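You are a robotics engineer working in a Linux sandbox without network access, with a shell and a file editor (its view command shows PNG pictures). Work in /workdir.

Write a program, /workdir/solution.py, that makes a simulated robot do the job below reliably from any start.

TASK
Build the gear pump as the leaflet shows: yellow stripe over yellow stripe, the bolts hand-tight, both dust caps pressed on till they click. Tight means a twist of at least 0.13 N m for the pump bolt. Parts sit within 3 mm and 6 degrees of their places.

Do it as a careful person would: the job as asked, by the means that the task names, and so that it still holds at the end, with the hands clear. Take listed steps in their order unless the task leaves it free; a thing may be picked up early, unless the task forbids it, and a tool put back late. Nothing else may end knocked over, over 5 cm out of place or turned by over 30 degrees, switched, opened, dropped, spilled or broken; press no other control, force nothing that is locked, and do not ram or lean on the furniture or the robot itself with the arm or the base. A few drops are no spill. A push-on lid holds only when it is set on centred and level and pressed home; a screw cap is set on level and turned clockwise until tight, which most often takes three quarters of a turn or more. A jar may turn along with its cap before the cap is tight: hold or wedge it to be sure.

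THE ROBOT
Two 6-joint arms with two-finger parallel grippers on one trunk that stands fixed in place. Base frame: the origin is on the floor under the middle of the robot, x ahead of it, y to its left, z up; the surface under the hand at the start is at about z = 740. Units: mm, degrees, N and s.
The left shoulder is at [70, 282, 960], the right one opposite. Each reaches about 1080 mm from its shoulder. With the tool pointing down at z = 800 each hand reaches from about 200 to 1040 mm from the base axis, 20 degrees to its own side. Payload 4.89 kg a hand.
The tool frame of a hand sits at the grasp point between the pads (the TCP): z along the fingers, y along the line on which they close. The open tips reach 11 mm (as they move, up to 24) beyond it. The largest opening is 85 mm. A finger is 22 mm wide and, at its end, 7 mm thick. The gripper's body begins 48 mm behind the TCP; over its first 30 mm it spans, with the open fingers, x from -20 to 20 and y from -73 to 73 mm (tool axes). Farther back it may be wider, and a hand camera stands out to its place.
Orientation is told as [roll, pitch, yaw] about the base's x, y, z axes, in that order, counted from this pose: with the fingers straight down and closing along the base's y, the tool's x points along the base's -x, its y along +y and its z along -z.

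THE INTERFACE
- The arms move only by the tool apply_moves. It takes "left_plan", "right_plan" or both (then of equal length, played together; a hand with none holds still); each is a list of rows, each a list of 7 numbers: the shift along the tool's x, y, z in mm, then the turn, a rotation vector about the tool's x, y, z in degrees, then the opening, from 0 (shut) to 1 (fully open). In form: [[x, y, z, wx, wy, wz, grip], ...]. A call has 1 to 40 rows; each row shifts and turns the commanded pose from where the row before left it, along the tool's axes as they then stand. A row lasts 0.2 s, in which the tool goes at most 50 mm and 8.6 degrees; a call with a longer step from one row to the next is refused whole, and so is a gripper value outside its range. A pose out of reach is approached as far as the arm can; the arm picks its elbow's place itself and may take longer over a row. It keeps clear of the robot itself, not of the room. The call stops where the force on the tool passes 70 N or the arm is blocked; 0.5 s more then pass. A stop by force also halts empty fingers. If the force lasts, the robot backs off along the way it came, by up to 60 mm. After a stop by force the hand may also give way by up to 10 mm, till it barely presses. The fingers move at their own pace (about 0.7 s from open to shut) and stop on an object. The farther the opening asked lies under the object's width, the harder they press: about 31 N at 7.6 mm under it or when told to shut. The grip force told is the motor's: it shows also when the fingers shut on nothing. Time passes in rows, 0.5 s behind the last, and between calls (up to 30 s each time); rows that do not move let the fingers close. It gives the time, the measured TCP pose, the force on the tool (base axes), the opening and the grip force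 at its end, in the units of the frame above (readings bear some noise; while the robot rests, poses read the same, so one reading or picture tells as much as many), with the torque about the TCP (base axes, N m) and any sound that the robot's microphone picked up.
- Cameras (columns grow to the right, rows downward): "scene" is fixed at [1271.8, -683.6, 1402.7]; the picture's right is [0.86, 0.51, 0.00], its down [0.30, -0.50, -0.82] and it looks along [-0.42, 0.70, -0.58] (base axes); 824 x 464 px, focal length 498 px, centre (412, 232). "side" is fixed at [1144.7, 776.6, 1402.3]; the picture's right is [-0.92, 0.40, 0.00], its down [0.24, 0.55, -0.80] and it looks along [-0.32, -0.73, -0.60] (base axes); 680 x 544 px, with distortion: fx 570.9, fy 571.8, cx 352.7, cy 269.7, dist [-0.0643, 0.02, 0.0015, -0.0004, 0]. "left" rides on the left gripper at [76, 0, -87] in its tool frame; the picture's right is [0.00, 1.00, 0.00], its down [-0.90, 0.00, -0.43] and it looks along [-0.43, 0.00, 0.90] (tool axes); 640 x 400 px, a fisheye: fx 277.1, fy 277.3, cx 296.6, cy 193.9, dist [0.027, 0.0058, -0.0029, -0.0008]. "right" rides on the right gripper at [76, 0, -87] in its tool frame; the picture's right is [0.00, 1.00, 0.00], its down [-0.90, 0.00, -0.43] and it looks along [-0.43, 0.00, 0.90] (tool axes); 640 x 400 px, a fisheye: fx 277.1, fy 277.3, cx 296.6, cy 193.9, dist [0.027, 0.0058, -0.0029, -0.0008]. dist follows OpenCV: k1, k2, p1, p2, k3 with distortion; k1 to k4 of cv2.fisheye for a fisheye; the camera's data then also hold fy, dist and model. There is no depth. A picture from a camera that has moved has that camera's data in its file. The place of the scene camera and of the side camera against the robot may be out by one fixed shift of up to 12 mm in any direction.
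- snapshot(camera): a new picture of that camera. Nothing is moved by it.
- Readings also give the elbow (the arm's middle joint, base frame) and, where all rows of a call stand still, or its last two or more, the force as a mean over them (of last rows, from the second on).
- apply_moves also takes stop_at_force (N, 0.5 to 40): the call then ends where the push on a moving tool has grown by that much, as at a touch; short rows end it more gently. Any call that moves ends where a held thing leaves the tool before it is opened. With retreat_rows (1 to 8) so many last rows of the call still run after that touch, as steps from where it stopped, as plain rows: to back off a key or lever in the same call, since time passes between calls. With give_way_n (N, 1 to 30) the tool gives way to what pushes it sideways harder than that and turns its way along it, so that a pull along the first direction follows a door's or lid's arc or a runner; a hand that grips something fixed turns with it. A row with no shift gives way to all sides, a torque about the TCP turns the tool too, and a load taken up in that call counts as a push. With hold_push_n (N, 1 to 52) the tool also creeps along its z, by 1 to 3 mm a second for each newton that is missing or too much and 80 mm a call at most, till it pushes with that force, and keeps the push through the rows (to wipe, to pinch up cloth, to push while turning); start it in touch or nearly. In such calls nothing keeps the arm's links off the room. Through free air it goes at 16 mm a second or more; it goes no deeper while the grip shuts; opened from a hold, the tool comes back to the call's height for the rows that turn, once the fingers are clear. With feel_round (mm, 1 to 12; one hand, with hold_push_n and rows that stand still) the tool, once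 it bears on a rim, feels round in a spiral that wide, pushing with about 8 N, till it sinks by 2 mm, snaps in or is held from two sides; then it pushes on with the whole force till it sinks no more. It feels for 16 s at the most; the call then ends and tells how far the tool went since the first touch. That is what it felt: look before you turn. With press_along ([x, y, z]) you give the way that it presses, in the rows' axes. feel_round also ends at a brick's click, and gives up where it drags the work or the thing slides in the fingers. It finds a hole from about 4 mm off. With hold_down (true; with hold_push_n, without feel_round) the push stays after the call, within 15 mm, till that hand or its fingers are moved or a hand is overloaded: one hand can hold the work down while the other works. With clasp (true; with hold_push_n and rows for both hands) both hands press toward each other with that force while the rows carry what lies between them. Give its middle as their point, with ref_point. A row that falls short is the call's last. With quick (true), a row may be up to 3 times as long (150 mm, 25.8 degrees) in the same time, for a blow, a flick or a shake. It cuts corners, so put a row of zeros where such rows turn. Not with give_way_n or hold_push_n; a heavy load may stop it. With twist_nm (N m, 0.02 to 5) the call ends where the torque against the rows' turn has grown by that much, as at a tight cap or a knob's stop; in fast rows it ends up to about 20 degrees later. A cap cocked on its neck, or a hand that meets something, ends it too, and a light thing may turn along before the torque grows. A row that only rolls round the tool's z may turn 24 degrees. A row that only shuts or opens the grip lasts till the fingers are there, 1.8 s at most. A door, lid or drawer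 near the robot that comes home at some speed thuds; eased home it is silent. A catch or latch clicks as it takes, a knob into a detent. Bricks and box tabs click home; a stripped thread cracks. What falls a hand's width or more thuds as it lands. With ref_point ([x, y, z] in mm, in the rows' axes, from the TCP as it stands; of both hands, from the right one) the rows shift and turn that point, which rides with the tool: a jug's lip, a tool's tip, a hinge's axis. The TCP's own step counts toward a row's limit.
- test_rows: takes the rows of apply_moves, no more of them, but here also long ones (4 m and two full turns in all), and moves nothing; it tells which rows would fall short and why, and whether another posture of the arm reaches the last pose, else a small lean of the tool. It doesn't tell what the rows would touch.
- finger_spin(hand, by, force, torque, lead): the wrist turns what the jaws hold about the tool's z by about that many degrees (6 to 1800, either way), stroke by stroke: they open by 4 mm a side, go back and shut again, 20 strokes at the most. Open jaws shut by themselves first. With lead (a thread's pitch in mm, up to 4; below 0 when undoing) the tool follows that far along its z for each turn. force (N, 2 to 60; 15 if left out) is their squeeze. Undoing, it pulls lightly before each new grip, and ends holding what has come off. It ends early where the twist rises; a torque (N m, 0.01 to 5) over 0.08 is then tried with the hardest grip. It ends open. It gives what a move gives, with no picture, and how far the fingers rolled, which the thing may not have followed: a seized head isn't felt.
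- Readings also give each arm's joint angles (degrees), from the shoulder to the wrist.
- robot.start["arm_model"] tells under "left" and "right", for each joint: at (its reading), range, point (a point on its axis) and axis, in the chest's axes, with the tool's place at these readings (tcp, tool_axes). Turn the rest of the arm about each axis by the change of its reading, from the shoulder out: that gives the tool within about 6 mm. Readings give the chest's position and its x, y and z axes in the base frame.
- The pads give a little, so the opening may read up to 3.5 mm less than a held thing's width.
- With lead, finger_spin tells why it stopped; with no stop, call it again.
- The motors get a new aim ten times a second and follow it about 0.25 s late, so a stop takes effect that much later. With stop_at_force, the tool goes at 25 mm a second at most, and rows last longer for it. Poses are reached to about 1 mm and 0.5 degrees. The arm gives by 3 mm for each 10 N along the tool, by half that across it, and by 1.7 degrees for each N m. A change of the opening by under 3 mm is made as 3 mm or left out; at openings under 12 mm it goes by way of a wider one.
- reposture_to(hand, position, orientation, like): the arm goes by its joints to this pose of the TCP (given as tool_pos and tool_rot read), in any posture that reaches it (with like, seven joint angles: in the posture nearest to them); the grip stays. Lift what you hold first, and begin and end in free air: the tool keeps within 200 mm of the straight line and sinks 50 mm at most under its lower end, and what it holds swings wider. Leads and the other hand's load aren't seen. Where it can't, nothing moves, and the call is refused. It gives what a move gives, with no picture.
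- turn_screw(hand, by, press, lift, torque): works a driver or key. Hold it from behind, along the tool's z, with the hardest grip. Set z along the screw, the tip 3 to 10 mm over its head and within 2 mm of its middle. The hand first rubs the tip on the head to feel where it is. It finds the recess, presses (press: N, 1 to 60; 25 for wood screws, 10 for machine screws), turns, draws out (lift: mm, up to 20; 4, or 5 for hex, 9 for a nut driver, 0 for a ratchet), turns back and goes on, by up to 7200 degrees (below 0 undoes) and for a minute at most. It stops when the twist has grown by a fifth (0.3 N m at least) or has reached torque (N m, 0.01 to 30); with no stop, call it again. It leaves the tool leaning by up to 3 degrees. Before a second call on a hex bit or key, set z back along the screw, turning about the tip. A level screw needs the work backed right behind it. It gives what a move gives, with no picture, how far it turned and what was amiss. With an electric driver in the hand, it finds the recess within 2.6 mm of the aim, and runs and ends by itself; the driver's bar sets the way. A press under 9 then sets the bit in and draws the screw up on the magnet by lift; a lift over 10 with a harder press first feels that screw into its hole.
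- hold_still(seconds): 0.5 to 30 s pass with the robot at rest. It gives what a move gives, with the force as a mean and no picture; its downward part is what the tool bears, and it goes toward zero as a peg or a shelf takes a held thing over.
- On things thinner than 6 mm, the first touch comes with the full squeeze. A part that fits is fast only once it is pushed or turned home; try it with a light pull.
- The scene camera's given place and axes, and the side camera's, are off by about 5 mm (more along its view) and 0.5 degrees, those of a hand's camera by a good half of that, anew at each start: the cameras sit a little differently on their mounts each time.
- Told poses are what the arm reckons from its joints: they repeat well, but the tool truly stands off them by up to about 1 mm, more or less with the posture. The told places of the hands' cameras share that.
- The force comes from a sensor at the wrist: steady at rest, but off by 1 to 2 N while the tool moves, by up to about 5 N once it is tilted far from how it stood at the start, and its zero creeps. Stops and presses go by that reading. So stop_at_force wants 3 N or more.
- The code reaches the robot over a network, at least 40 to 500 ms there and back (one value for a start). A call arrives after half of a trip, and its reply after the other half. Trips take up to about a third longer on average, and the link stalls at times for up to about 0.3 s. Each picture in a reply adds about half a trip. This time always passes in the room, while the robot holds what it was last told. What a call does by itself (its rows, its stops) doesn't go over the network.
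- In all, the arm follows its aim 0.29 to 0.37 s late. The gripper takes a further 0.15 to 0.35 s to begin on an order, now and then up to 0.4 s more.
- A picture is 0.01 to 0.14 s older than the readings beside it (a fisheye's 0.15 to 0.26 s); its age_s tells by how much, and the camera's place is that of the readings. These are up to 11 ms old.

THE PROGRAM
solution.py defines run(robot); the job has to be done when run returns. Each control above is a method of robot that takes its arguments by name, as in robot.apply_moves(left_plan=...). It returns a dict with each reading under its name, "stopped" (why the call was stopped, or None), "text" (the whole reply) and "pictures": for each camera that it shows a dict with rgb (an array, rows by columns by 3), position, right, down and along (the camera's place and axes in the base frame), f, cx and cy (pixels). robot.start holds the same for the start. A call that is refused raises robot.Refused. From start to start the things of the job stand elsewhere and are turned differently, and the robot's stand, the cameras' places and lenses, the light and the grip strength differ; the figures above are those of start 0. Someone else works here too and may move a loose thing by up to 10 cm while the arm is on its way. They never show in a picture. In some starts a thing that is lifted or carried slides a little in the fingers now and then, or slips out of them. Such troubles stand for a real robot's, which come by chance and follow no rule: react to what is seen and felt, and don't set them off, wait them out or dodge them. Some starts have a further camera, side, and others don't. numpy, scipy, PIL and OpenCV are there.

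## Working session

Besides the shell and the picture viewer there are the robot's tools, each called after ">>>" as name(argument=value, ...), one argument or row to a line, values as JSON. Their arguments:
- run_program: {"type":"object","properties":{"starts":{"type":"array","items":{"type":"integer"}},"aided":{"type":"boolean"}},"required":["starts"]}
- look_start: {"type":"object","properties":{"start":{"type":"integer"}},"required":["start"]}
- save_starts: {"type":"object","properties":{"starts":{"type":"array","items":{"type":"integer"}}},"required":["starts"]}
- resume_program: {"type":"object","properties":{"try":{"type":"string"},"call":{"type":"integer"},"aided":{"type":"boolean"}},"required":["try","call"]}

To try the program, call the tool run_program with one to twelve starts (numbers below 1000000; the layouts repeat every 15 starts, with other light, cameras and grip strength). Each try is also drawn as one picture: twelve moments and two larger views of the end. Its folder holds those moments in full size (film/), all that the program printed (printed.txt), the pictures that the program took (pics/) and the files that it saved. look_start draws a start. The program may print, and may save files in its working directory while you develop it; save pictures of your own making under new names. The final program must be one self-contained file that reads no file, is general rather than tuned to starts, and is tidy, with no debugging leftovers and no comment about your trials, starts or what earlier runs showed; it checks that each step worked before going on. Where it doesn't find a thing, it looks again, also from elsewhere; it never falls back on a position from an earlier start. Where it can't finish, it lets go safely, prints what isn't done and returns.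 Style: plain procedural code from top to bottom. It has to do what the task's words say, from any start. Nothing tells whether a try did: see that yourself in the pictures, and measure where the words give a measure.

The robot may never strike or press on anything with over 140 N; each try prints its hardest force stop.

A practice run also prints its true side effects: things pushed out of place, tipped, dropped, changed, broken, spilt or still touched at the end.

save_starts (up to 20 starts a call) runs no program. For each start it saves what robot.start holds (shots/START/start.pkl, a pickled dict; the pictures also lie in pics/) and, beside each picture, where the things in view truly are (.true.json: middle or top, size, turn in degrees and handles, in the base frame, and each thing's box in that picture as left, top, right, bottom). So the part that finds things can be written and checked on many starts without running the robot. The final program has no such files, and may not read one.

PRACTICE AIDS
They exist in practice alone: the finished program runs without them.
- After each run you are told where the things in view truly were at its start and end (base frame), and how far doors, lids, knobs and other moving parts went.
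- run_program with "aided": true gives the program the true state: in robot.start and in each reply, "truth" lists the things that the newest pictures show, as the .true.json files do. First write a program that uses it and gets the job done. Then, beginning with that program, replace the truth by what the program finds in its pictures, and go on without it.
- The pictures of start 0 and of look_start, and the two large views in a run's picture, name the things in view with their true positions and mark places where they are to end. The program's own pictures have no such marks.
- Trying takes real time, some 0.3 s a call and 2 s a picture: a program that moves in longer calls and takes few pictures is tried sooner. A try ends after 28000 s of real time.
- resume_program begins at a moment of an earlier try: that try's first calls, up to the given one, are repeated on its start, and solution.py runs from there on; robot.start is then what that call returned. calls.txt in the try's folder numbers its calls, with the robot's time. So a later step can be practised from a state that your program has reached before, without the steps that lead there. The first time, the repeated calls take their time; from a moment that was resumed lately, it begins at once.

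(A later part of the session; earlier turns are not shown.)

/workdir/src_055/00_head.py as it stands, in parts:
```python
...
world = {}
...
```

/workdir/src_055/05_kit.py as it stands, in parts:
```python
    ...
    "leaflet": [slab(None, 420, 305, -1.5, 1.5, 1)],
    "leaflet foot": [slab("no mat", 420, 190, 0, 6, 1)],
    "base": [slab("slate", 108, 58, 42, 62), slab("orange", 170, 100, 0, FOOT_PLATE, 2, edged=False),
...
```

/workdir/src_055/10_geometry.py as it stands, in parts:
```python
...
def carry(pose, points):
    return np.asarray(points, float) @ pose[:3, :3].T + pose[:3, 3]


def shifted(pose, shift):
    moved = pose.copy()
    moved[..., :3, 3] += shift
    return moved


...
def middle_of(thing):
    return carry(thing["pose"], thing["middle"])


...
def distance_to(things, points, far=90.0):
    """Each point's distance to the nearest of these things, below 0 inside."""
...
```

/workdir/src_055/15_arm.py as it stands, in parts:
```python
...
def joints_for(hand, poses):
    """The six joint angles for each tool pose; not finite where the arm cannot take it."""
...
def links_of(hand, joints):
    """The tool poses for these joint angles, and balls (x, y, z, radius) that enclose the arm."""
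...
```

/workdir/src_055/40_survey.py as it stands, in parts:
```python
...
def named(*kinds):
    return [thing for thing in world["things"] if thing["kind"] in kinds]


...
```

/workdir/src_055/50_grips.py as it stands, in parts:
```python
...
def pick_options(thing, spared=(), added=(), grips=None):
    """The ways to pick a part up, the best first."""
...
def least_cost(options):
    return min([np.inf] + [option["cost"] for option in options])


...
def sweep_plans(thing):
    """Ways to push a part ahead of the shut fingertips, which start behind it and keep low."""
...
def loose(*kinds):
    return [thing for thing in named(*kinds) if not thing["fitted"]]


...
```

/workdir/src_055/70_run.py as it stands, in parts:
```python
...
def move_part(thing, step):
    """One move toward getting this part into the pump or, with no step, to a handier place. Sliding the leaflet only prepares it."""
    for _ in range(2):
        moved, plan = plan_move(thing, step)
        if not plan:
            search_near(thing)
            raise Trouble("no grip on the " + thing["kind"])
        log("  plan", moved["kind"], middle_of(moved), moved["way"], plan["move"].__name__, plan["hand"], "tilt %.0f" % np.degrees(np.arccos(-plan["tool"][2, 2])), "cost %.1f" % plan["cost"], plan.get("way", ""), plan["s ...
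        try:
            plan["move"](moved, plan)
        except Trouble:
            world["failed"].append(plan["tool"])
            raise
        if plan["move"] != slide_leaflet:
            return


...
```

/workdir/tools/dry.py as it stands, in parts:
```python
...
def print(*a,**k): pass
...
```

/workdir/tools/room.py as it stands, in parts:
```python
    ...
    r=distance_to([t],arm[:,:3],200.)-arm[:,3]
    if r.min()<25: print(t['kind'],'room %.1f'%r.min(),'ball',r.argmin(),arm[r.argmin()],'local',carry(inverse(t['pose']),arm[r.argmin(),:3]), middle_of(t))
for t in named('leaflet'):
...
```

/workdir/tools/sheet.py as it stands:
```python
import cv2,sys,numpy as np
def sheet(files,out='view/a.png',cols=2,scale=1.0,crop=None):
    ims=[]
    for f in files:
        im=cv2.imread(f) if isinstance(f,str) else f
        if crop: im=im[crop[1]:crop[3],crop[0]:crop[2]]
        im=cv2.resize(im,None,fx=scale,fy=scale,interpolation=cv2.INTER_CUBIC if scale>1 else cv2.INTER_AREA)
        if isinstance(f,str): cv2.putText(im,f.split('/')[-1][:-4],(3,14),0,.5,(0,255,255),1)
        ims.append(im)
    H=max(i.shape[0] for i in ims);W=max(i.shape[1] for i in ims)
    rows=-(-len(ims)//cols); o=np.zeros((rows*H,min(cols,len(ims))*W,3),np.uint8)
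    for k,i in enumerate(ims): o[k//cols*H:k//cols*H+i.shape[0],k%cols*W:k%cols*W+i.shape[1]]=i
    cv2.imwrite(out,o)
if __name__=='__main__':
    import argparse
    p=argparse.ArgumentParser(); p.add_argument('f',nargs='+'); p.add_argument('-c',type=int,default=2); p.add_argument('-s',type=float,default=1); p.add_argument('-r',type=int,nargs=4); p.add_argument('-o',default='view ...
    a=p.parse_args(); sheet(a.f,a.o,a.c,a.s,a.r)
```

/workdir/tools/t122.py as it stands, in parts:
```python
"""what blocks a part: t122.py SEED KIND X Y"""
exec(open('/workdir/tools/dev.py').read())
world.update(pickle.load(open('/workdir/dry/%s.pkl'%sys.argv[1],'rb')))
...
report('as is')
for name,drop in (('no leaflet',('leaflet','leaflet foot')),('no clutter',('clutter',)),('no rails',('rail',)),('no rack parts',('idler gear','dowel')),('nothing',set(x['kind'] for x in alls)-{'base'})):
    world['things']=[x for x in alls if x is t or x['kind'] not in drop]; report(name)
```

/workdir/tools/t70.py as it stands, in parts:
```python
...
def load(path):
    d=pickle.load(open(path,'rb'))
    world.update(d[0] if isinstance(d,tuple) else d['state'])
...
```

>>> run_program(
  starts=[203,204,205,206,207,208,209,210,211,212,213,214],
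  aided=false,
)

```text
start 203: the program ran to its end; ended at 2010 s after 687 calls; force stops 0; side effects: none; picture: runs/055_start203/film.png
truly, at the start (base frame, mm): bronze bushing middle [791.0, -153.0, 750.0], turned 46.0 degrees; bronze bushing middle [689.0, -204.0, 750.0], turned -35.0 degrees; bronze bushing middle [1005.0, -158.0, 750.0], turned -70.0 degrees; bronze bushing middle [604.0, -339.0, 750.0], turned -23.0 degrees; dowel pin middle [750.0, -281.0, 799.0], turned 90.0 degrees; dowel pin middle [750.0, -241.0, 799.0], turned 90.0 degrees; drive gear middle [894.0, -250.0, 790.0], turned -96.0 degrees; idler gear middle [750.0, -331.0, 813.0], turned 90.0 degrees; wear plate middle [838.0, -390.0, 753.0], turned 90.0 degrees; gear housing middle [1008.0, -71.0, 751.0], turned 153.0 degrees; pump cover middle [806.0, 303.0, 761.0], turned 132.0 degrees; blue dust cap middle [879.0, 49.0, 749.0], turned 152.0 degrees; red dust cap middle [719.0, 215.0, 749.0], turned -154.0 degrees; pump bolt middle [768.0, -102.0, 747.0], turned -95.0 degrees; pump bolt middle [876.0, 104.0, 747.0], turned 60.0 degrees; pump bolt middle [705.0, 30.0, 747.0], turned 152.0 degrees
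truly, at the end (base frame, mm): bronze bushing middle [860.0, -115.0, 842.0], turned 135.0 degrees; bronze bushing middle [860.0, -84.0, 800.0], turned 75.0 degrees; bronze bushing middle [860.0, -84.0, 842.0], turned -11.0 degrees; bronze bushing middle [860.0, -115.0, 800.0], turned -11.0 degrees; dowel pin middle [860.0, -54.0, 815.0], turned -91.0 degrees; dowel pin middle [860.0, -146.0, 815.0], turned 91.0 degrees; drive gear middle [860.0, -115.0, 804.0], turned -89.0 degrees; idler gear middle [860.0, -85.0, 823.0], turned 73.0 degrees; wear plate middle [860.0, -100.0, 806.0], turned 90.0 degrees; gear housing middle [860.0, -100.0, 821.0], turned 90.0 degrees; pump cover middle [860.0, -99.0, 854.0], turned 90.0 degrees; blue dust cap middle [845.0, -99.0, 870.0], turned -85.0 degrees; red dust cap middle [875.0, -99.0, 870.0], turned -117.0 degrees; pump bolt middle [879.0, -58.0, 834.0], turned 92.0 degrees; pump bolt middle [841.0, -58.0, 834.0], turned 99.0 degrees; pump bolt middle [879.0, -142.0, 834.0], turned -82.0 degrees
The pump is built.

start 204: the program ran to its end; ended at 1944 s after 669 calls; force stops 0; side effects: none; picture: runs/055_start204/film.png
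truly, at the start (base frame, mm): bronze bushing middle [844.0, -91.0, 750.0], turned -172.0 degrees; bronze bushing middle [983.0, -18.0, 750.0], turned 48.0 degrees; bronze bushing middle [599.0, -189.0, 750.0], turned -130.0 degrees; bronze bushing middle [908.0, -103.0, 750.0], turned 59.0 degrees; dowel pin middle [750.0, -131.0, 799.0], turned 90.0 degrees; dowel pin middle [750.0, -91.0, 799.0], turned 90.0 degrees; drive gear middle [851.0, -337.0, 790.0], turned 85.0 degrees; idler gear middle [750.0, -181.0, 813.0], turned 90.0 degrees; wear plate middle [836.0, -232.0, 753.0], turned 94.0 degrees; gear housing middle [986.0, 205.0, 751.0], turned 129.0 degrees; pump cover middle [868.0, 247.0, 761.0], turned -80.0 degrees; blue dust cap middle [699.0, 167.0, 749.0], turned 44.0 degrees; red dust cap middle [707.0, 255.0, 749.0], turned 23.0 degrees; pump bolt middle [878.0, 350.0, 747.0], turned 96.0 degrees; pump bolt middle [681.0, 354.0, 747.0], turned 122.0 degrees; pump bolt middle [994.0, 418.0, 747.0], turned 51.0 degrees
truly, at the end (base frame, mm): bronze bushing middle [860.0, 35.0, 842.0], turned 158.0 degrees; bronze bushing middle [860.0, 35.0, 800.0], turned 75.0 degrees; bronze bushing middle [860.0, 65.0, 800.0], turned -166.0 degrees; bronze bushing middle [860.0, 64.0, 842.0], turned 67.0 degrees; dowel pin middle [860.0, 96.0, 815.0], turned 87.0 degrees; dowel pin middle [860.0, 4.0, 815.0], turned 117.0 degrees; drive gear middle [860.0, 35.0, 804.0], turned 102.0 degrees; idler gear middle [860.0, 65.0, 823.0], turned 97.0 degrees; wear plate middle [860.0, 51.0, 806.0], turned 90.0 degrees; gear housing middle [860.0, 50.0, 821.0], turned 90.0 degrees; pump cover middle [860.0, 49.0, 854.0], turned 90.0 degrees; blue dust cap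 middle [845.0, 49.0, 870.0], turned -123.0 degrees; red dust cap middle [875.0, 49.0, 870.0], turned -112.0 degrees; pump bolt middle [879.0, 92.0, 834.0], turned 54.0 degrees; pump bolt middle [841.0, 8.0, 834.0], turned -156.0 degrees; pump bolt middle [879.0, 8.0, 834.0], turned 117.0 degrees
The pump is built.

start 205: the program ran to its end; ended at 2098 s after 665 calls; force stops 0; side effects: none; picture: runs/055_start205/film.png
truly, at the start (base frame, mm): bronze bushing middle [587.0, 274.0, 750.0], turned -6.0 degrees; bronze bushing middle [964.0, 185.0, 750.0], turned 91.0 degrees; bronze bushing middle [844.0, 269.0, 750.0], turned 71.0 degrees; bronze bushing middle [646.0, 171.0, 750.0], turned 153.0 degrees; dowel pin middle [950.0, 281.0, 799.0], turned -90.0 degrees; dowel pin middle [950.0, 241.0, 799.0], turned -90.0 degrees; drive gear middle [744.0, 237.0, 790.0], turned -23.0 degrees; idler gear middle [950.0, 331.0, 813.0], turned -90.0 degrees; wear plate middle [862.0, 390.0, 753.0], turned -90.0 degrees; gear housing middle [651.0, -37.0, 751.0], turned 53.0 degrees; pump cover middle [775.0, -218.0, 761.0], turned -36.0 degrees; blue dust cap middle [982.0, 82.0, 749.0], turned -76.0 degrees; red dust cap middle [802.0, -108.0, 749.0], turned 0.0 degrees; pump bolt middle [1015.0, -122.0, 747.0], turned 96.0 degrees; pump bolt middle [1017.0, -361.0, 747.0], turned -73.0 degrees; pump bolt middle [894.0, -244.0, 747.0], turned 40.0 degrees
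truly, at the end (base frame, mm): bronze bushing middle [840.0, 115.0, 800.0], turned 40.0 degrees; bronze bushing middle [841.0, 84.0, 842.0], turned -51.0 degrees; bronze bushing middle [840.0, 115.0, 842.0], turned 150.0 degrees; bronze bushing middle [840.0, 84.0, 800.0], turned -145.0 degrees; dowel pin middle [840.0, 54.0, 815.0], turned -104.0 degrees; dowel pin middle [840.0, 146.0, 815.0], turned -106.0 degrees; drive gear middle [840.0, 115.0, 804.0], turned 0.0 degrees; idler gear middle [841.0, 85.0, 823.0], turned -123.0 degrees; wear plate middle [840.0, 100.0, 806.0], turned -90.0 degrees; gear housing middle [840.0, 100.0, 821.0], turned 89.0 degrees; pump cover middle [841.0, 99.0, 854.0], turned -90.0 degrees; blue dust cap middle [856.0, 99.0, 870.0], turned 13.0 degrees; red dust cap middle [826.0, 99.0, 870.0], turned 113.0 degrees; pump bolt middle [859.0, 142.0, 834.0], turned 34.0 degrees; pump bolt middle [859.0, 58.0, 834.0], turned -115.0 degrees; pump bolt middle [821.0, 142.0, 834.0], turned 49.0 degrees
Trouble: the fingers missed the bushing
The pump is built.

start 206: the program ran to its end; ended at 2362 s after 821 calls; force stops 0; side effects: none; picture: runs/055_start206/film.png
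truly, at the start (base frame, mm): bronze bushing middle [905.0, -125.0, 750.0], turned 75.0 degrees; bronze bushing middle [770.0, -17.0, 750.0], turned -22.0 degrees; bronze bushing middle [1035.0, -103.0, 750.0], turned 11.0 degrees; bronze bushing middle [665.0, -67.0, 750.0], turned 13.0 degrees; dowel pin middle [750.0, -181.0, 799.0], turned 90.0 degrees; dowel pin middle [750.0, -141.0, 799.0], turned 90.0 degrees; drive gear middle [845.0, -155.0, 790.0], turned 92.0 degrees; idler gear middle [750.0, -231.0, 813.0], turned 90.0 degrees; wear plate middle [835.0, -294.0, 753.0], turned 90.0 degrees; gear housing middle [969.0, 223.0, 751.0], turned 80.0 degrees; pump cover middle [1032.0, 42.0, 761.0], turned 93.0 degrees; blue dust cap middle [833.0, 158.0, 749.0], turned -52.0 degrees; red dust cap middle [896.0, 271.0, 749.0], turned -100.0 degrees; pump bolt middle [996.0, 442.0, 747.0], turned 115.0 degrees; pump bolt middle [727.0, 190.0, 747.0], turned 136.0 degrees; pump bolt middle [686.0, 219.0, 747.0], turned 175.0 degrees
truly, at the end (base frame, mm): bronze bushing middle [860.0, -15.0, 800.0], turned 44.0 degrees; bronze bushing middle [861.0, -16.0, 842.0], turned -165.0 degrees; bronze bushing middle [860.0, 15.0, 800.0], turned 16.0 degrees; bronze bushing middle [861.0, 15.0, 842.0], turned 104.0 degrees; dowel pin middle [860.0, 46.0, 815.0], turned -82.0 degrees; dowel pin middle [860.0, -46.0, 815.0], turned -89.0 degrees; drive gear middle [860.0, -16.0, 804.0], turned 92.0 degrees; idler gear middle [861.0, 15.0, 823.0], turned 67.0 degrees; wear plate middle [860.0, 0.0, 806.0], turned 90.0 degrees; gear housing middle [860.0, 0.0, 821.0], turned 90.0 degrees; pump cover middle [861.0, -1.0, 854.0], turned 90.0 degrees; blue dust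 cap middle [846.0, -1.0, 870.0], turned -52.0 degrees; red dust cap middle [876.0, -1.0, 870.0], turned -63.0 degrees; pump bolt middle [879.0, -42.0, 834.0], turned 116.0 degrees; pump bolt middle [841.0, -42.0, 834.0], turned -127.0 degrees; pump bolt middle [841.0, 42.0, 834.0], turned 125.0 degrees
Trouble: the bushing has left the fingers
Trouble: the bolt has left the fingers
Trouble: the bolt has left the fingers
The pump is built.

start 207: the program ran to its end; ended at 1972 s after 714 calls; force stops 1, the hardest at 70 N; side effects: none; picture: runs/055_start207/film.png
truly, at the start (base frame, mm): bronze bushing middle [728.0, -366.0, 750.0], turned -90.0 degrees; bronze bushing middle [983.0, -103.0, 750.0], turned -145.0 degrees; bronze bushing middle [991.0, 40.0, 750.0], turned -176.0 degrees; bronze bushing middle [857.0, -157.0, 750.0], turned 113.0 degrees; dowel pin middle [750.0, -181.0, 799.0], turned 90.0 degrees; dowel pin middle [750.0, -141.0, 799.0], turned 90.0 degrees; drive gear middle [748.0, -65.0, 790.0], turned 69.0 degrees; idler gear middle [750.0, -231.0, 813.0], turned 90.0 degrees; wear plate middle [839.0, -285.0, 753.0], turned 84.0 degrees; gear housing middle [908.0, 124.0, 751.0], turned -179.0 degrees; pump cover middle [1002.0, 324.0, 761.0], turned 88.0 degrees; blue dust cap middle [769.0, 48.0, 749.0], turned -141.0 degrees; red dust cap middle [886.0, 198.0, 749.0], turned 91.0 degrees; pump bolt middle [737.0, 317.0, 747.0], turned -147.0 degrees; pump bolt middle [721.0, 19.0, 747.0], turned 156.0 degrees; pump bolt middle [701.0, 182.0, 747.0], turned 154.0 degrees
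truly, at the end (base frame, mm): bronze bushing middle [860.0, -15.0, 842.0], turned -93.0 degrees; bronze bushing middle [860.0, 16.0, 842.0], turned 124.0 degrees; bronze bushing middle [860.0, 16.0, 800.0], turned 105.0 degrees; dowel pin middle [860.0, 46.0, 815.0], turned -129.0 degrees; dowel pin middle [860.0, -46.0, 815.0], turned -52.0 degrees; drive gear middle [860.0, -15.0, 804.0], turned 56.0 degrees; idler gear middle [860.0, 15.0, 823.0], turned 68.0 degrees; wear plate middle [860.0, 1.0, 806.0], turned 90.0 degrees; gear housing middle [860.0, 1.0, 821.0], turned 90.0 degrees; pump cover middle [860.0, 1.0, 854.0], turned 91.0 degrees; blue dust cap middle [845.0, 1.0, 870.0], turned -162.0 degrees; red dust cap middle [875.0, 1.0, 870.0], turned -137.0 degrees; pump bolt middle [841.0, 42.0, 834.0], turned 91.0 degrees; pump bolt middle [879.0, -42.0, 834.0], turned 28.0 degrees; pump bolt middle [841.0, -42.0, 834.0], turned -153.0 degrees; pump bolt middle [879.0, 42.0, 834.0], turned 56.0 degrees
Trouble: the dowel has left the fingers
Trouble: the bolt has left the fingers
The pump is built.

start 208: the program ran to its end; ended at 1855 s after 639 calls; force stops 0; side effects: none; picture: runs/055_start208/film.png
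truly, at the start (base frame, mm): bronze bushing middle [774.0, 321.0, 750.0], turned -161.0 degrees; bronze bushing middle [810.0, 244.0, 750.0], turned -59.0 degrees; bronze bushing middle [753.0, 212.0, 750.0], turned 160.0 degrees; bronze bushing middle [706.0, 128.0, 750.0], turned -166.0 degrees; dowel pin middle [950.0, 281.0, 799.0], turned -90.0 degrees; dowel pin middle [950.0, 241.0, 799.0], turned -90.0 degrees; drive gear middle [626.0, 166.0, 790.0], turned 102.0 degrees; idler gear middle [950.0, 331.0, 813.0], turned -90.0 degrees; wear plate middle [864.0, 398.0, 753.0], turned -93.0 degrees; gear housing middle [663.0, 5.0, 751.0], turned 95.0 degrees; pump cover middle [1025.0, -333.0, 761.0], turned -94.0 degrees; blue dust cap middle [735.0, 1.0, 749.0], turned 97.0 degrees; red dust cap middle [759.0, -364.0, 749.0], turned -133.0 degrees; pump bolt middle [822.0, -127.0, 747.0], turned -55.0 degrees; pump bolt middle [829.0, -50.0, 747.0], turned -97.0 degrees; pump bolt middle [864.0, -381.0, 747.0], turned -77.0 degrees
truly, at the end (base frame, mm): bronze bushing middle [840.0, 85.0, 800.0], turned -129.0 degrees; bronze bushing middle [840.0, 85.0, 842.0], turned -30.0 degrees; bronze bushing middle [840.0, 116.0, 842.0], turned -109.0 degrees; bronze bushing middle [840.0, 115.0, 800.0], turned 176.0 degrees; dowel pin middle [840.0, 54.0, 815.0], turned -95.0 degrees; dowel pin middle [840.0, 146.0, 815.0], turned -114.0 degrees; drive gear middle [840.0, 116.0, 804.0], turned 146.0 degrees; idler gear middle [840.0, 85.0, 823.0], turned -125.0 degrees; wear plate middle [840.0, 99.0, 806.0], turned -90.0 degrees; gear housing middle [840.0, 100.0, 821.0], turned -90.0 degrees; pump cover middle [840.0, 100.0, 854.0], turned -90.0 degrees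; blue dust cap middle [855.0, 100.0, 870.0], turned 127.0 degrees; red dust cap middle [825.0, 100.0, 870.0], turned 107.0 degrees; pump bolt middle [859.0, 58.0, 834.0], turned -88.0 degrees; pump bolt middle [859.0, 142.0, 834.0], turned 55.0 degrees; pump bolt middle [821.0, 58.0, 834.0], turned 173.0 degrees
The pump is built.

start 209: the program ran to its end; ended at 1789 s after 667 calls; force stops 0; side effects: none; picture: runs/055_start209/film.png
truly, at the start (base frame, mm): bronze bushing middle [722.0, 186.0, 750.0], turned 81.0 degrees; bronze bushing middle [940.0, -194.0, 750.0], turned 92.0 degrees; bronze bushing middle [1045.0, -240.0, 750.0], turned 49.0 degrees; bronze bushing middle [871.0, -196.0, 750.0], turned 132.0 degrees; dowel pin middle [750.0, -181.0, 799.0], turned 90.0 degrees; dowel pin middle [750.0, -141.0, 799.0], turned 90.0 degrees; drive gear middle [746.0, -33.0, 790.0], turned 177.0 degrees; idler gear middle [750.0, -231.0, 813.0], turned 90.0 degrees; wear plate middle [838.0, -290.0, 753.0], turned 90.0 degrees; gear housing middle [941.0, 151.0, 751.0], turned -51.0 degrees; pump cover middle [995.0, 290.0, 761.0], turned -68.0 degrees; blue dust cap middle [823.0, 239.0, 749.0], turned 74.0 degrees; red dust cap middle [699.0, 129.0, 749.0], turned -31.0 degrees; pump bolt middle [691.0, 355.0, 747.0], turned -48.0 degrees; pump bolt middle [684.0, 54.0, 747.0], turned -135.0 degrees; pump bolt middle [1007.0, 28.0, 747.0], turned 82.0 degrees
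truly, at the end (base frame, mm): bronze bushing middle [860.0, -15.0, 842.0], turned -1.0 degrees; bronze bushing middle [860.0, 15.0, 800.0], turned 127.0 degrees; bronze bushing middle [860.0, 15.0, 842.0], turned 107.0 degrees; bronze bushing middle [860.0, -15.0, 800.0], turned 99.0 degrees; dowel pin middle [860.0, 46.0, 815.0], turned -106.0 degrees; dowel pin middle [860.0, -46.0, 815.0], turned 74.0 degrees; drive gear middle [860.0, -15.0, 804.0], turned 163.0 degrees; idler gear middle [859.0, 15.0, 823.0], turned 73.0 degrees; wear plate middle [860.0, 0.0, 806.0], turned 90.0 degrees; gear housing middle [860.0, 0.0, 821.0], turned -90.0 degrees; pump cover middle [861.0, -1.0, 854.0], turned 90.0 degrees; blue dust cap middle [846.0, -1.0, 870.0], turned -83.0 degrees; red dust cap middle [876.0, -1.0, 870.0], turned -151.0 degrees; pump bolt middle [841.0, 42.0, 834.0], turned 156.0 degrees; pump bolt middle [841.0, -42.0, 834.0], turned -109.0 degrees; pump bolt middle [879.0, -42.0, 834.0], turned 123.0 degrees
The pump is built.

start 210: the program ran to its end; ended at 1716 s after 619 calls; force stops 0; side effects: none; picture: runs/055_start210/film.png
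truly, at the start (base frame, mm): bronze bushing middle [739.0, -76.0, 750.0], turned -115.0 degrees; bronze bushing middle [863.0, -404.0, 750.0], turned 4.0 degrees; bronze bushing middle [977.0, -184.0, 750.0], turned 53.0 degrees; bronze bushing middle [686.0, -258.0, 750.0], turned 57.0 degrees; dowel pin middle [750.0, -181.0, 799.0], turned 90.0 degrees; dowel pin middle [750.0, -141.0, 799.0], turned 90.0 degrees; drive gear middle [740.0, 52.0, 790.0], turned 132.0 degrees; idler gear middle [750.0, -231.0, 813.0], turned 90.0 degrees; wear plate middle [841.0, -287.0, 753.0], turned 89.0 degrees; gear housing middle [950.0, 172.0, 751.0], turned 123.0 degrees; pump cover middle [940.0, 342.0, 761.0], turned 95.0 degrees; blue dust cap middle [628.0, 307.0, 749.0], turned -109.0 degrees; red dust cap middle [758.0, -11.0, 749.0], turned -148.0 degrees; pump bolt middle [680.0, 208.0, 747.0], turned -177.0 degrees; pump bolt middle [852.0, 315.0, 747.0], turned -1.0 degrees; pump bolt middle [971.0, 54.0, 747.0], turned -9.0 degrees
truly, at the end (base frame, mm): bronze bushing middle [860.0, -15.0, 800.0], turned -128.0 degrees; bronze bushing middle [860.0, 16.0, 800.0], turned 15.0 degrees; bronze bushing middle [860.0, 15.0, 842.0], turned 83.0 degrees; bronze bushing middle [860.0, -15.0, 842.0], turned 140.0 degrees; dowel pin middle [860.0, 46.0, 815.0], turned -83.0 degrees; dowel pin middle [860.0, -46.0, 815.0], turned -87.0 degrees; drive gear middle [860.0, -15.0, 804.0], turned 126.0 degrees; idler gear middle [860.0, 15.0, 823.0], turned 69.0 degrees; wear plate middle [860.0, 0.0, 806.0], turned 90.0 degrees; gear housing middle [860.0, 0.0, 821.0], turned 90.0 degrees; pump cover middle [860.0, 1.0, 854.0], turned 90.0 degrees; blue dust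 cap middle [845.0, 1.0, 870.0], turned 57.0 degrees; red dust cap middle [875.0, 1.0, 870.0], turned -43.0 degrees; pump bolt middle [879.0, -42.0, 834.0], turned -89.0 degrees; pump bolt middle [879.0, 42.0, 834.0], turned 59.0 degrees; pump bolt middle [841.0, -42.0, 834.0], turned -146.0 degrees
The pump is built.

start 211: the program ran to its end; ended at 2408 s after 925 calls; force stops 0; side effects: none; picture: runs/055_start211/film.png
truly, at the start (base frame, mm): bronze bushing middle [714.0, -25.0, 750.0], turned -63.0 degrees; bronze bushing middle [675.0, -264.0, 750.0], turned -144.0 degrees; bronze bushing middle [971.0, -20.0, 750.0], turned 151.0 degrees; bronze bushing middle [669.0, -82.0, 750.0], turned -86.0 degrees; dowel pin middle [750.0, -181.0, 799.0], turned 90.0 degrees; dowel pin middle [750.0, -141.0, 799.0], turned 90.0 degrees; drive gear middle [911.0, -225.0, 790.0], turned -85.0 degrees; idler gear middle [750.0, -231.0, 813.0], turned 90.0 degrees; wear plate middle [838.0, -290.0, 753.0], turned 90.0 degrees; gear housing middle [1087.0, 161.0, 751.0], turned -118.0 degrees; pump cover middle [963.0, 398.0, 761.0], turned 0.0 degrees; blue dust cap middle [702.0, 229.0, 749.0], turned 68.0 degrees; red dust cap middle [678.0, 186.0, 749.0], turned -62.0 degrees; pump bolt middle [794.0, -45.0, 747.0], turned -177.0 degrees; pump bolt middle [995.0, 43.0, 747.0], turned 132.0 degrees; pump bolt middle [647.0, 271.0, 747.0], turned 156.0 degrees
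truly, at the end (base frame, mm): bronze bushing middle [861.0, 15.0, 842.0], turned -134.0 degrees; bronze bushing middle [860.0, 15.0, 800.0], turned 137.0 degrees; bronze bushing middle [860.0, -15.0, 800.0], turned -142.0 degrees; bronze bushing middle [860.0, -16.0, 842.0], turned -164.0 degrees; dowel pin middle [860.0, 46.0, 815.0], turned -129.0 degrees; dowel pin middle [860.0, -46.0, 815.0], turned -129.0 degrees; drive gear middle [860.0, -15.0, 804.0], turned -61.0 degrees; idler gear middle [861.0, 15.0, 823.0], turned 74.0 degrees; wear plate middle [860.0, 0.0, 806.0], turned 90.0 degrees; gear housing middle [860.0, 0.0, 821.0], turned 90.0 degrees; pump cover middle [861.0, -1.0, 854.0], turned 90.0 degrees; blue dust cap middle [846.0, -1.0, 870.0], turned 106.0 degrees; red dust cap middle [876.0, -1.0, 870.0], turned 62.0 degrees; pump bolt middle [879.0, -42.0, 834.0], turned 63.0 degrees; pump bolt middle [879.0, 42.0, 834.0], turned 90.0 degrees; pump bolt middle [841.0, -42.0, 834.0], turned 134.0 degrees
Trouble: the bushing has left the fingers
Trouble: the bushing has left the fingers
Trouble: the bushing has left the fingers
Trouble: the bolt has left the fingers
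The pump is built.

start 212: the program ran to its end; ended at 1963 s after 638 calls; force stops 0; side effects: none; picture: runs/055_start212/film.png
truly, at the start (base frame, mm): bronze bushing middle [662.0, -75.0, 750.0], turned 160.0 degrees; bronze bushing middle [952.0, -58.0, 750.0], turned -50.0 degrees; bronze bushing middle [653.0, 231.0, 750.0], turned -148.0 degrees; bronze bushing middle [849.0, 49.0, 750.0], turned -133.0 degrees; dowel pin middle [950.0, 81.0, 799.0], turned -90.0 degrees; dowel pin middle [950.0, 41.0, 799.0], turned -90.0 degrees; drive gear middle [710.0, 338.0, 790.0], turned 172.0 degrees; idler gear middle [950.0, 131.0, 813.0], turned -90.0 degrees; wear plate middle [863.0, 196.0, 753.0], turned -89.0 degrees; gear housing middle [684.0, -245.0, 751.0], turned 122.0 degrees; pump cover middle [1009.0, -454.0, 761.0], turned 117.0 degrees; blue dust cap middle [859.0, -333.0, 749.0], turned -137.0 degrees; red dust cap middle [796.0, -326.0, 749.0], turned 92.0 degrees; pump bolt middle [871.0, -1.0, 747.0], turned 91.0 degrees; pump bolt middle [821.0, -260.0, 747.0], turned -94.0 degrees; pump bolt middle [791.0, -418.0, 747.0], turned 174.0 degrees
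truly, at the end (base frame, mm): bronze bushing middle [840.0, -116.0, 800.0], turned -79.0 degrees; bronze bushing middle [840.0, -116.0, 842.0], turned -14.0 degrees; bronze bushing middle [840.0, -85.0, 800.0], turned -65.0 degrees; bronze bushing middle [840.0, -85.0, 842.0], turned -74.0 degrees; dowel pin middle [840.0, -146.0, 815.0], turned -58.0 degrees; dowel pin middle [840.0, -54.0, 815.0], turned -52.0 degrees; drive gear middle [841.0, -85.0, 804.0], turned -142.0 degrees; idler gear middle [840.0, -116.0, 823.0], turned -125.0 degrees; wear plate middle [840.0, -100.0, 806.0], turned -90.0 degrees; gear housing middle [840.0, -100.0, 821.0], turned 90.0 degrees; pump cover middle [840.0, -101.0, 854.0], turned -91.0 degrees; blue dust cap middle [855.0, -101.0, 870.0], turned -145.0 degrees; red dust cap middle [825.0, -100.0, 870.0], turned 106.0 degrees; pump bolt middle [821.0, -58.0, 834.0], turned 29.0 degrees; pump bolt middle [821.0, -142.0, 834.0], turned -152.0 degrees; pump bolt middle [859.0, -142.0, 834.0], turned -86.0 degrees
The pump is built.

start 213: the program ran to its end; ended at 853 s after 372 calls; force stops 0; side effects: none; picture: runs/055_start213/film.png
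truly, at the start (base frame, mm): bronze bushing middle [852.0, -271.0, 750.0], turned 69.0 degrees; bronze bushing middle [1103.0, -200.0, 750.0], turned 123.0 degrees; bronze bushing middle [804.0, -29.0, 750.0], turned -103.0 degrees; bronze bushing middle [676.0, -105.0, 750.0], turned 165.0 degrees; dowel pin middle [750.0, -81.0, 799.0], turned 90.0 degrees; dowel pin middle [750.0, -41.0, 799.0], turned 90.0 degrees; drive gear middle [896.0, -51.0, 790.0], turned 72.0 degrees; idler gear middle [750.0, -131.0, 813.0], turned 90.0 degrees; wear plate middle [838.0, -186.0, 753.0], turned 96.0 degrees; gear housing middle [1035.0, 166.0, 751.0], turned 63.0 degrees; pump cover middle [970.0, 506.0, 761.0], turned -46.0 degrees; blue dust cap middle [836.0, 273.0, 749.0], turned 51.0 degrees; red dust cap middle [720.0, 290.0, 749.0], turned 103.0 degrees; pump bolt middle [750.0, 123.0, 747.0], turned -165.0 degrees; pump bolt middle [769.0, 208.0, 747.0], turned 71.0 degrees; pump bolt middle [724.0, 30.0, 747.0], turned -93.0 degrees
truly, at the end (base frame, mm): bronze bushing middle [852.0, -271.0, 750.0], turned 69.0 degrees; bronze bushing middle [1114.0, -261.0, 750.0], turned 122.0 degrees; bronze bushing middle [804.0, -29.0, 750.0], turned -103.0 degrees; bronze bushing middle [676.0, -105.0, 750.0], turned 165.0 degrees; dowel pin middle [750.0, -81.0, 799.0], turned 90.0 degrees; dowel pin middle [750.0, -41.0, 799.0], turned 90.0 degrees; drive gear middle [896.0, -51.0, 790.0], turned 72.0 degrees; idler gear middle [750.0, -131.0, 813.0], turned 90.0 degrees; wear plate middle [838.0, -186.0, 753.0], turned 96.0 degrees; gear housing middle [1035.0, 166.0, 751.0], turned 63.0 degrees; pump cover middle [970.0, 506.0, 761.0], turned -46.0 degrees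; blue dust cap middle [836.0, 273.0, 749.0], turned 51.0 degrees; red dust cap middle [720.0, 290.0, 749.0], turned 103.0 degrees; pump bolt middle [750.0, 123.0, 747.0], turned -165.0 degrees; pump bolt middle [769.0, 208.0, 747.0], turned 71.0 degrees; pump bolt middle [724.0, 30.0, 747.0], turned -93.0 degrees
Trouble: no grip on the bushing
Trouble: no grip on the bushing
Trouble: no grip on the bushing
Trouble: no grip on the bushing
Trouble: no grip on the bushing
Trouble: no grip on the bushing
Trouble: no grip on the bushing
Trouble: no grip on the bushing
Trouble: no grip on the bushing
Trouble: no grip on the bushing
Trouble: no grip on the bushing
Trouble: no grip on the bushing
Trouble: no grip on the bushing
Stopped: too many attempts at the bushing
Not done: bushing, bushing, dowel, dowel, wear plate, idler gear, drive gear, housing, bushing, bushing, cover, bolt, bolt, bolt, bolt, red cap, blue cap

start 214: the program ran to its end; ended at 1802 s after 639 calls; force stops 0; side effects: none; picture: runs/055_start214/film.png
truly, at the start (base frame, mm): bronze bushing middle [907.0, 105.0, 750.0], turned -91.0 degrees; bronze bushing middle [1033.0, 229.0, 750.0], turned 85.0 degrees; bronze bushing middle [940.0, 360.0, 750.0], turned 32.0 degrees; bronze bushing middle [780.0, 269.0, 750.0], turned -116.0 degrees; dowel pin middle [950.0, 181.0, 799.0], turned -90.0 degrees; dowel pin middle [950.0, 141.0, 799.0], turned -90.0 degrees; drive gear middle [818.0, 156.0, 790.0], turned 70.0 degrees; idler gear middle [950.0, 231.0, 813.0], turned -90.0 degrees; wear plate middle [865.0, 295.0, 753.0], turned -85.0 degrees; gear housing middle [739.0, -197.0, 751.0], turned -31.0 degrees; pump cover middle [1062.0, -323.0, 761.0], turned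 -90.0 degrees; blue dust cap middle [775.0, -290.0, 749.0], turned -84.0 degrees; red dust cap middle [751.0, -46.0, 749.0], turned 179.0 degrees; pump bolt middle [838.0, -154.0, 747.0], turned 24.0 degrees; pump bolt middle [988.0, 32.0, 747.0], turned 12.0 degrees; pump bolt middle [792.0, -388.0, 747.0], turned -98.0 degrees
truly, at the end (base frame, mm): bronze bushing middle [840.0, 15.0, 842.0], turned 149.0 degrees; bronze bushing middle [840.0, -16.0, 842.0], turned -13.0 degrees; bronze bushing middle [840.0, -15.0, 800.0], turned 23.0 degrees; bronze bushing middle [840.0, 15.0, 800.0], turned -82.0 degrees; dowel pin middle [840.0, -46.0, 815.0], turned -106.0 degrees; dowel pin middle [840.0, 45.0, 815.0], turned -109.0 degrees; drive gear middle [840.0, 15.0, 804.0], turned 89.0 degrees; idler gear middle [840.0, -15.0, 823.0], turned -105.0 degrees; wear plate middle [840.0, -1.0, 806.0], turned -90.0 degrees; gear housing middle [840.0, -1.0, 821.0], turned -90.0 degrees; pump cover middle [840.0, -1.0, 854.0], turned -90.0 degrees; blue dust cap middle [855.0, -1.0, 870.0], turned -92.0 degrees; red dust cap middle [825.0, -1.0, 870.0], turned -179.0 degrees; pump bolt middle [821.0, 42.0, 834.0], turned 117.0 degrees; pump bolt middle [859.0, 42.0, 834.0], turned 58.0 degrees; pump bolt middle [859.0, -42.0, 834.0], turned -88.0 degrees
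The pump is built.
```

View /workdir/runs/055_start213/film.png

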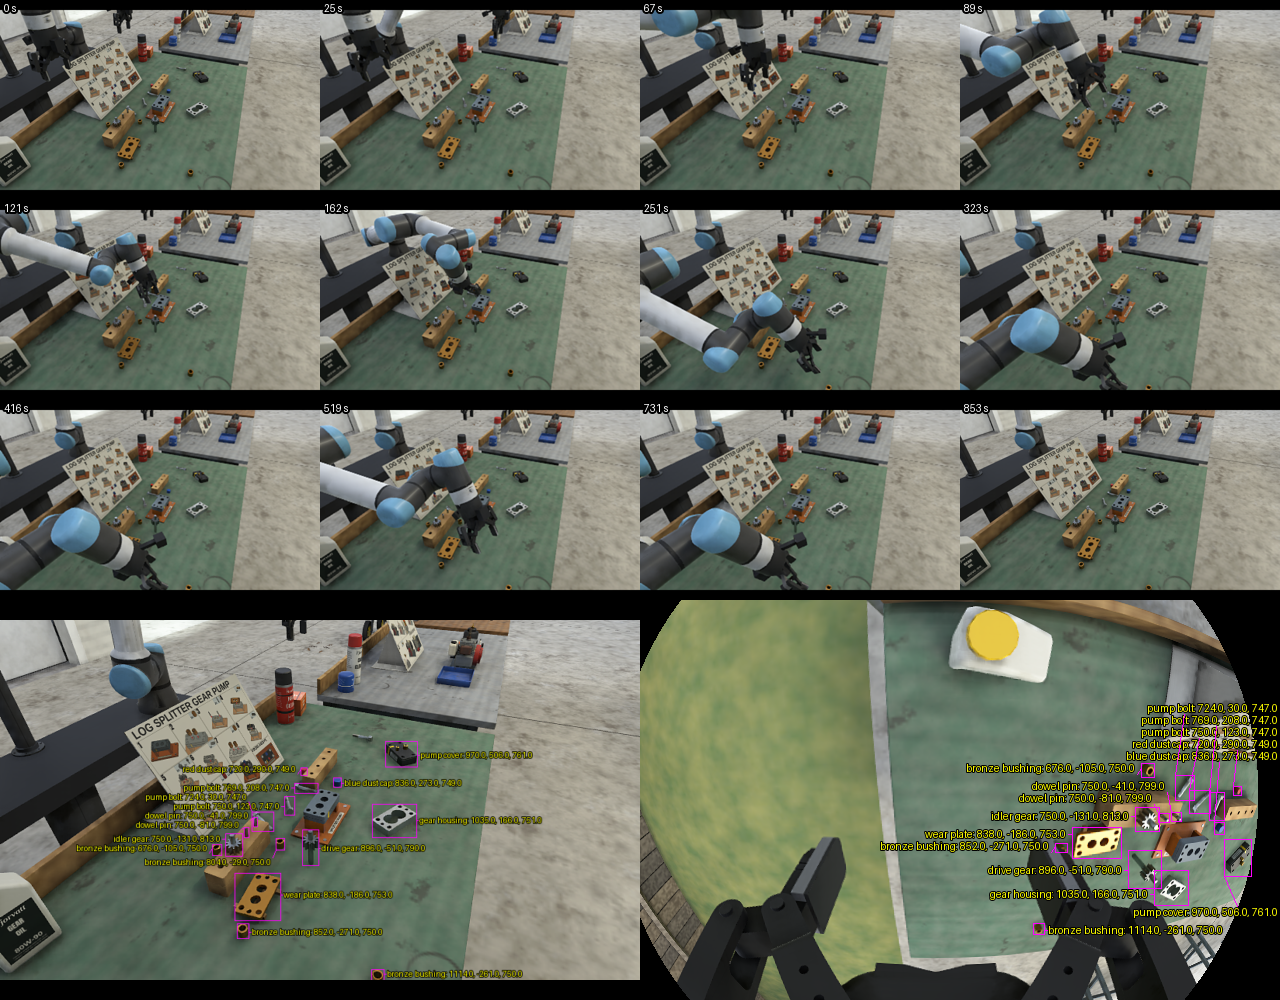

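```bash
cd /workdir; python tools/ends.py 055; grep -n -i "force\|stop" runs/055_start207/calls.txt | grep -v stop_at_force | head; head -5 runs/055_start207/calls.txt
```

```text
1 3.0 s apply_moves
2 4.2 s hold_still
3 4.4 s snapshot
4 7.2 s apply_moves
5 8.4 s hold_still
```

```bash
cd /workdir && cat > tools/t123.py <<'EOF'
"""far bushing of layout 3 moved: what blocks"""
exec(open('/workdir/tools/dev.py').read())
for path in sys.argv[1:]:
    world.update(pickle.load(open(path,'rb'))[0]); world['failed']=[]
    t=max(loose('bushing'),key=lambda t:middle_of(t)[0]); alls=world['things']
    print(path,middle_of(t))
    for c in named('clutter'):
        cs=carry(c['pose'],c['corners']); print(' clutter',cs.min(0),cs.max(0),len(c['pieces']))
    t['pose']=shifted(t['pose'],(np.array([1114,-261,750])-middle_of(t))*(1,1,0))
    def report(name):
        o=pick_options(t)
        print(name,'pick %.1f sweep %.1f'%(least_cost(o),least_cost(sweep_plans(t))),flush=True)
        return o
    report('as is')
    for name,drop in (('no leaflet',('leaflet','leaflet foot')),('no clutter',('clutter',)),('no rails',('rail',))):
        world['things']=[x for x in alls if x is t or x['kind'] not in drop]; o=report(name)
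        if name=='no clutter':
            for op in o[:8]:
                j=joints_for(op['hand'],op['tool'][None]); arm=links_of(op['hand'],j)[1][0]
                cl=[x for x in alls if x['kind']=='clutter']
                d=distance_to(cl,arm[:,:3],110.0)-arm[:,3]; k=d.argmin()
                print('   ',op['hand'],'cost %.1f'%op['cost'],'tilt %.0f'%np.degrees(np.arccos(-op['tool'][2,2])),j[0],'room %.1f'%d[k],k,arm[k])
EOF
ls runs/05[124]_start*/wmap.pkl | awk -F'start' '{split($2,a,"/"); if (a[1]%15==3) print $0}' | xargs python tools/t123.py
```

```text
runs/052_start168/wmap.pkl [1101.05 -199.26  750.  ]
 clutter [ 448. -514.  740.] [ 534. -394.  989.] 24
 clutter [448. 564. 740.] [542. 784. 989.] 9
as is pick inf sweep inf
no leaflet pick inf sweep inf
no clutter pick 1.9 sweep 10.3
    right cost 1.9 tilt 52 [ -1.85  86.89  24.05 161.71  76.8  169.44] room -50.0 15 [ 517.05 -427.75  970.59   57.  ]
    right cost 2.3 tilt 44 [ -1.38  88.16  15.79 146.77  78.7  168.06] room -50.5 15 [ 518.78 -424.06  965.19   57.  ]
    right cost 2.4 tilt 60 [ -5.86  91.81  18.71 165.06  59.51 160.13] room -75.4 14 [ 483.28 -456.41  946.58   57.  ]
    right cost 3.4 tilt 52 [ -1.85  86.89  24.05 161.71  76.8  169.44] room -50.0 15 [ 517.05 -427.75  970.59   57.  ]
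    right cost 3.8 tilt 44 [  0.11  88.22  15.86 147.83  84.87  -5.33] room -42.0 15 [ 518.73 -412.11  964.72   57.  ]
    right cost 3.8 tilt 44 [ -1.38  88.16  15.79 146.77  78.7  168.06] room -50.5 15 [ 518.78 -424.06  965.19   57.  ]
    right cost 3.9 tilt 60 [ -5.86  91.81  18.71 165.06  59.51 160.13] room -75.4 14 [ 483.28 -456.41  946.58   57.  ]
    right cost 5.3 tilt 44 [  0.11  88.22  15.86 147.83  84.87  -5.33] room -42.0 15 [ 518.73 -412.11  964.72   57.  ]
no rails pick inf sweep inf
runs/054_start198/wmap.pkl [1102.97 -199.53  750.  ]
 clutter [ 448. -524.  740.] [ 534. -396.  989.] 26
 clutter [448. 564. 740.] [550. 784. 989.] 12
as is pick inf sweep inf
no leaflet pick inf sweep inf
no clutter pick 1.9 sweep 10.3
    right cost 1.9 tilt 52 [ -1.85  86.89  24.05 161.71  76.8  169.44] room -49.1 15 [ 517.05 -427.75  970.59   57.  ]
    right cost 2.3 tilt 44 [ -1.38  88.16  15.79 146.77  78.7  168.06] room -49.7 15 [ 518.78 -424.06  965.19   57.  ]
    right cost 2.4 tilt 60 [ -5.86  91.81  18.71 165.06  59.51 160.13] room -75.4 14 [ 483.28 -456.41  946.58   57.  ]
    right cost 3.4 tilt 52 [ -1.85  86.89  24.05 161.71  76.8  169.44] room -49.1 15 [ 517.05 -427.75  970.59   57.  ]
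    right cost 3.8 tilt 44 [  0.11  88.22  15.86 147.83  84.87  -5.33] room -40.3 15 [ 518.73 -412.11  964.72   57.  ]
    right cost 3.8 tilt 44 [ -1.38  88.16  15.79 146.77  78.7  168.06] room -49.7 15 [ 518.78 -424.06  965.19   57.  ]
    right cost 3.9 tilt 60 [ -5.86  91.81  18.71 165.06  59.51 160.13] room -75.4 14 [ 483.28 -456.41  946.58   57.  ]
    right cost 5.3 tilt 44 [  0.11  88.22  15.86 147.83  84.87  -5.33] room -40.3 15 [ 518.73 -412.11  964.72   57.  ]
no rails pick inf sweep inf
```

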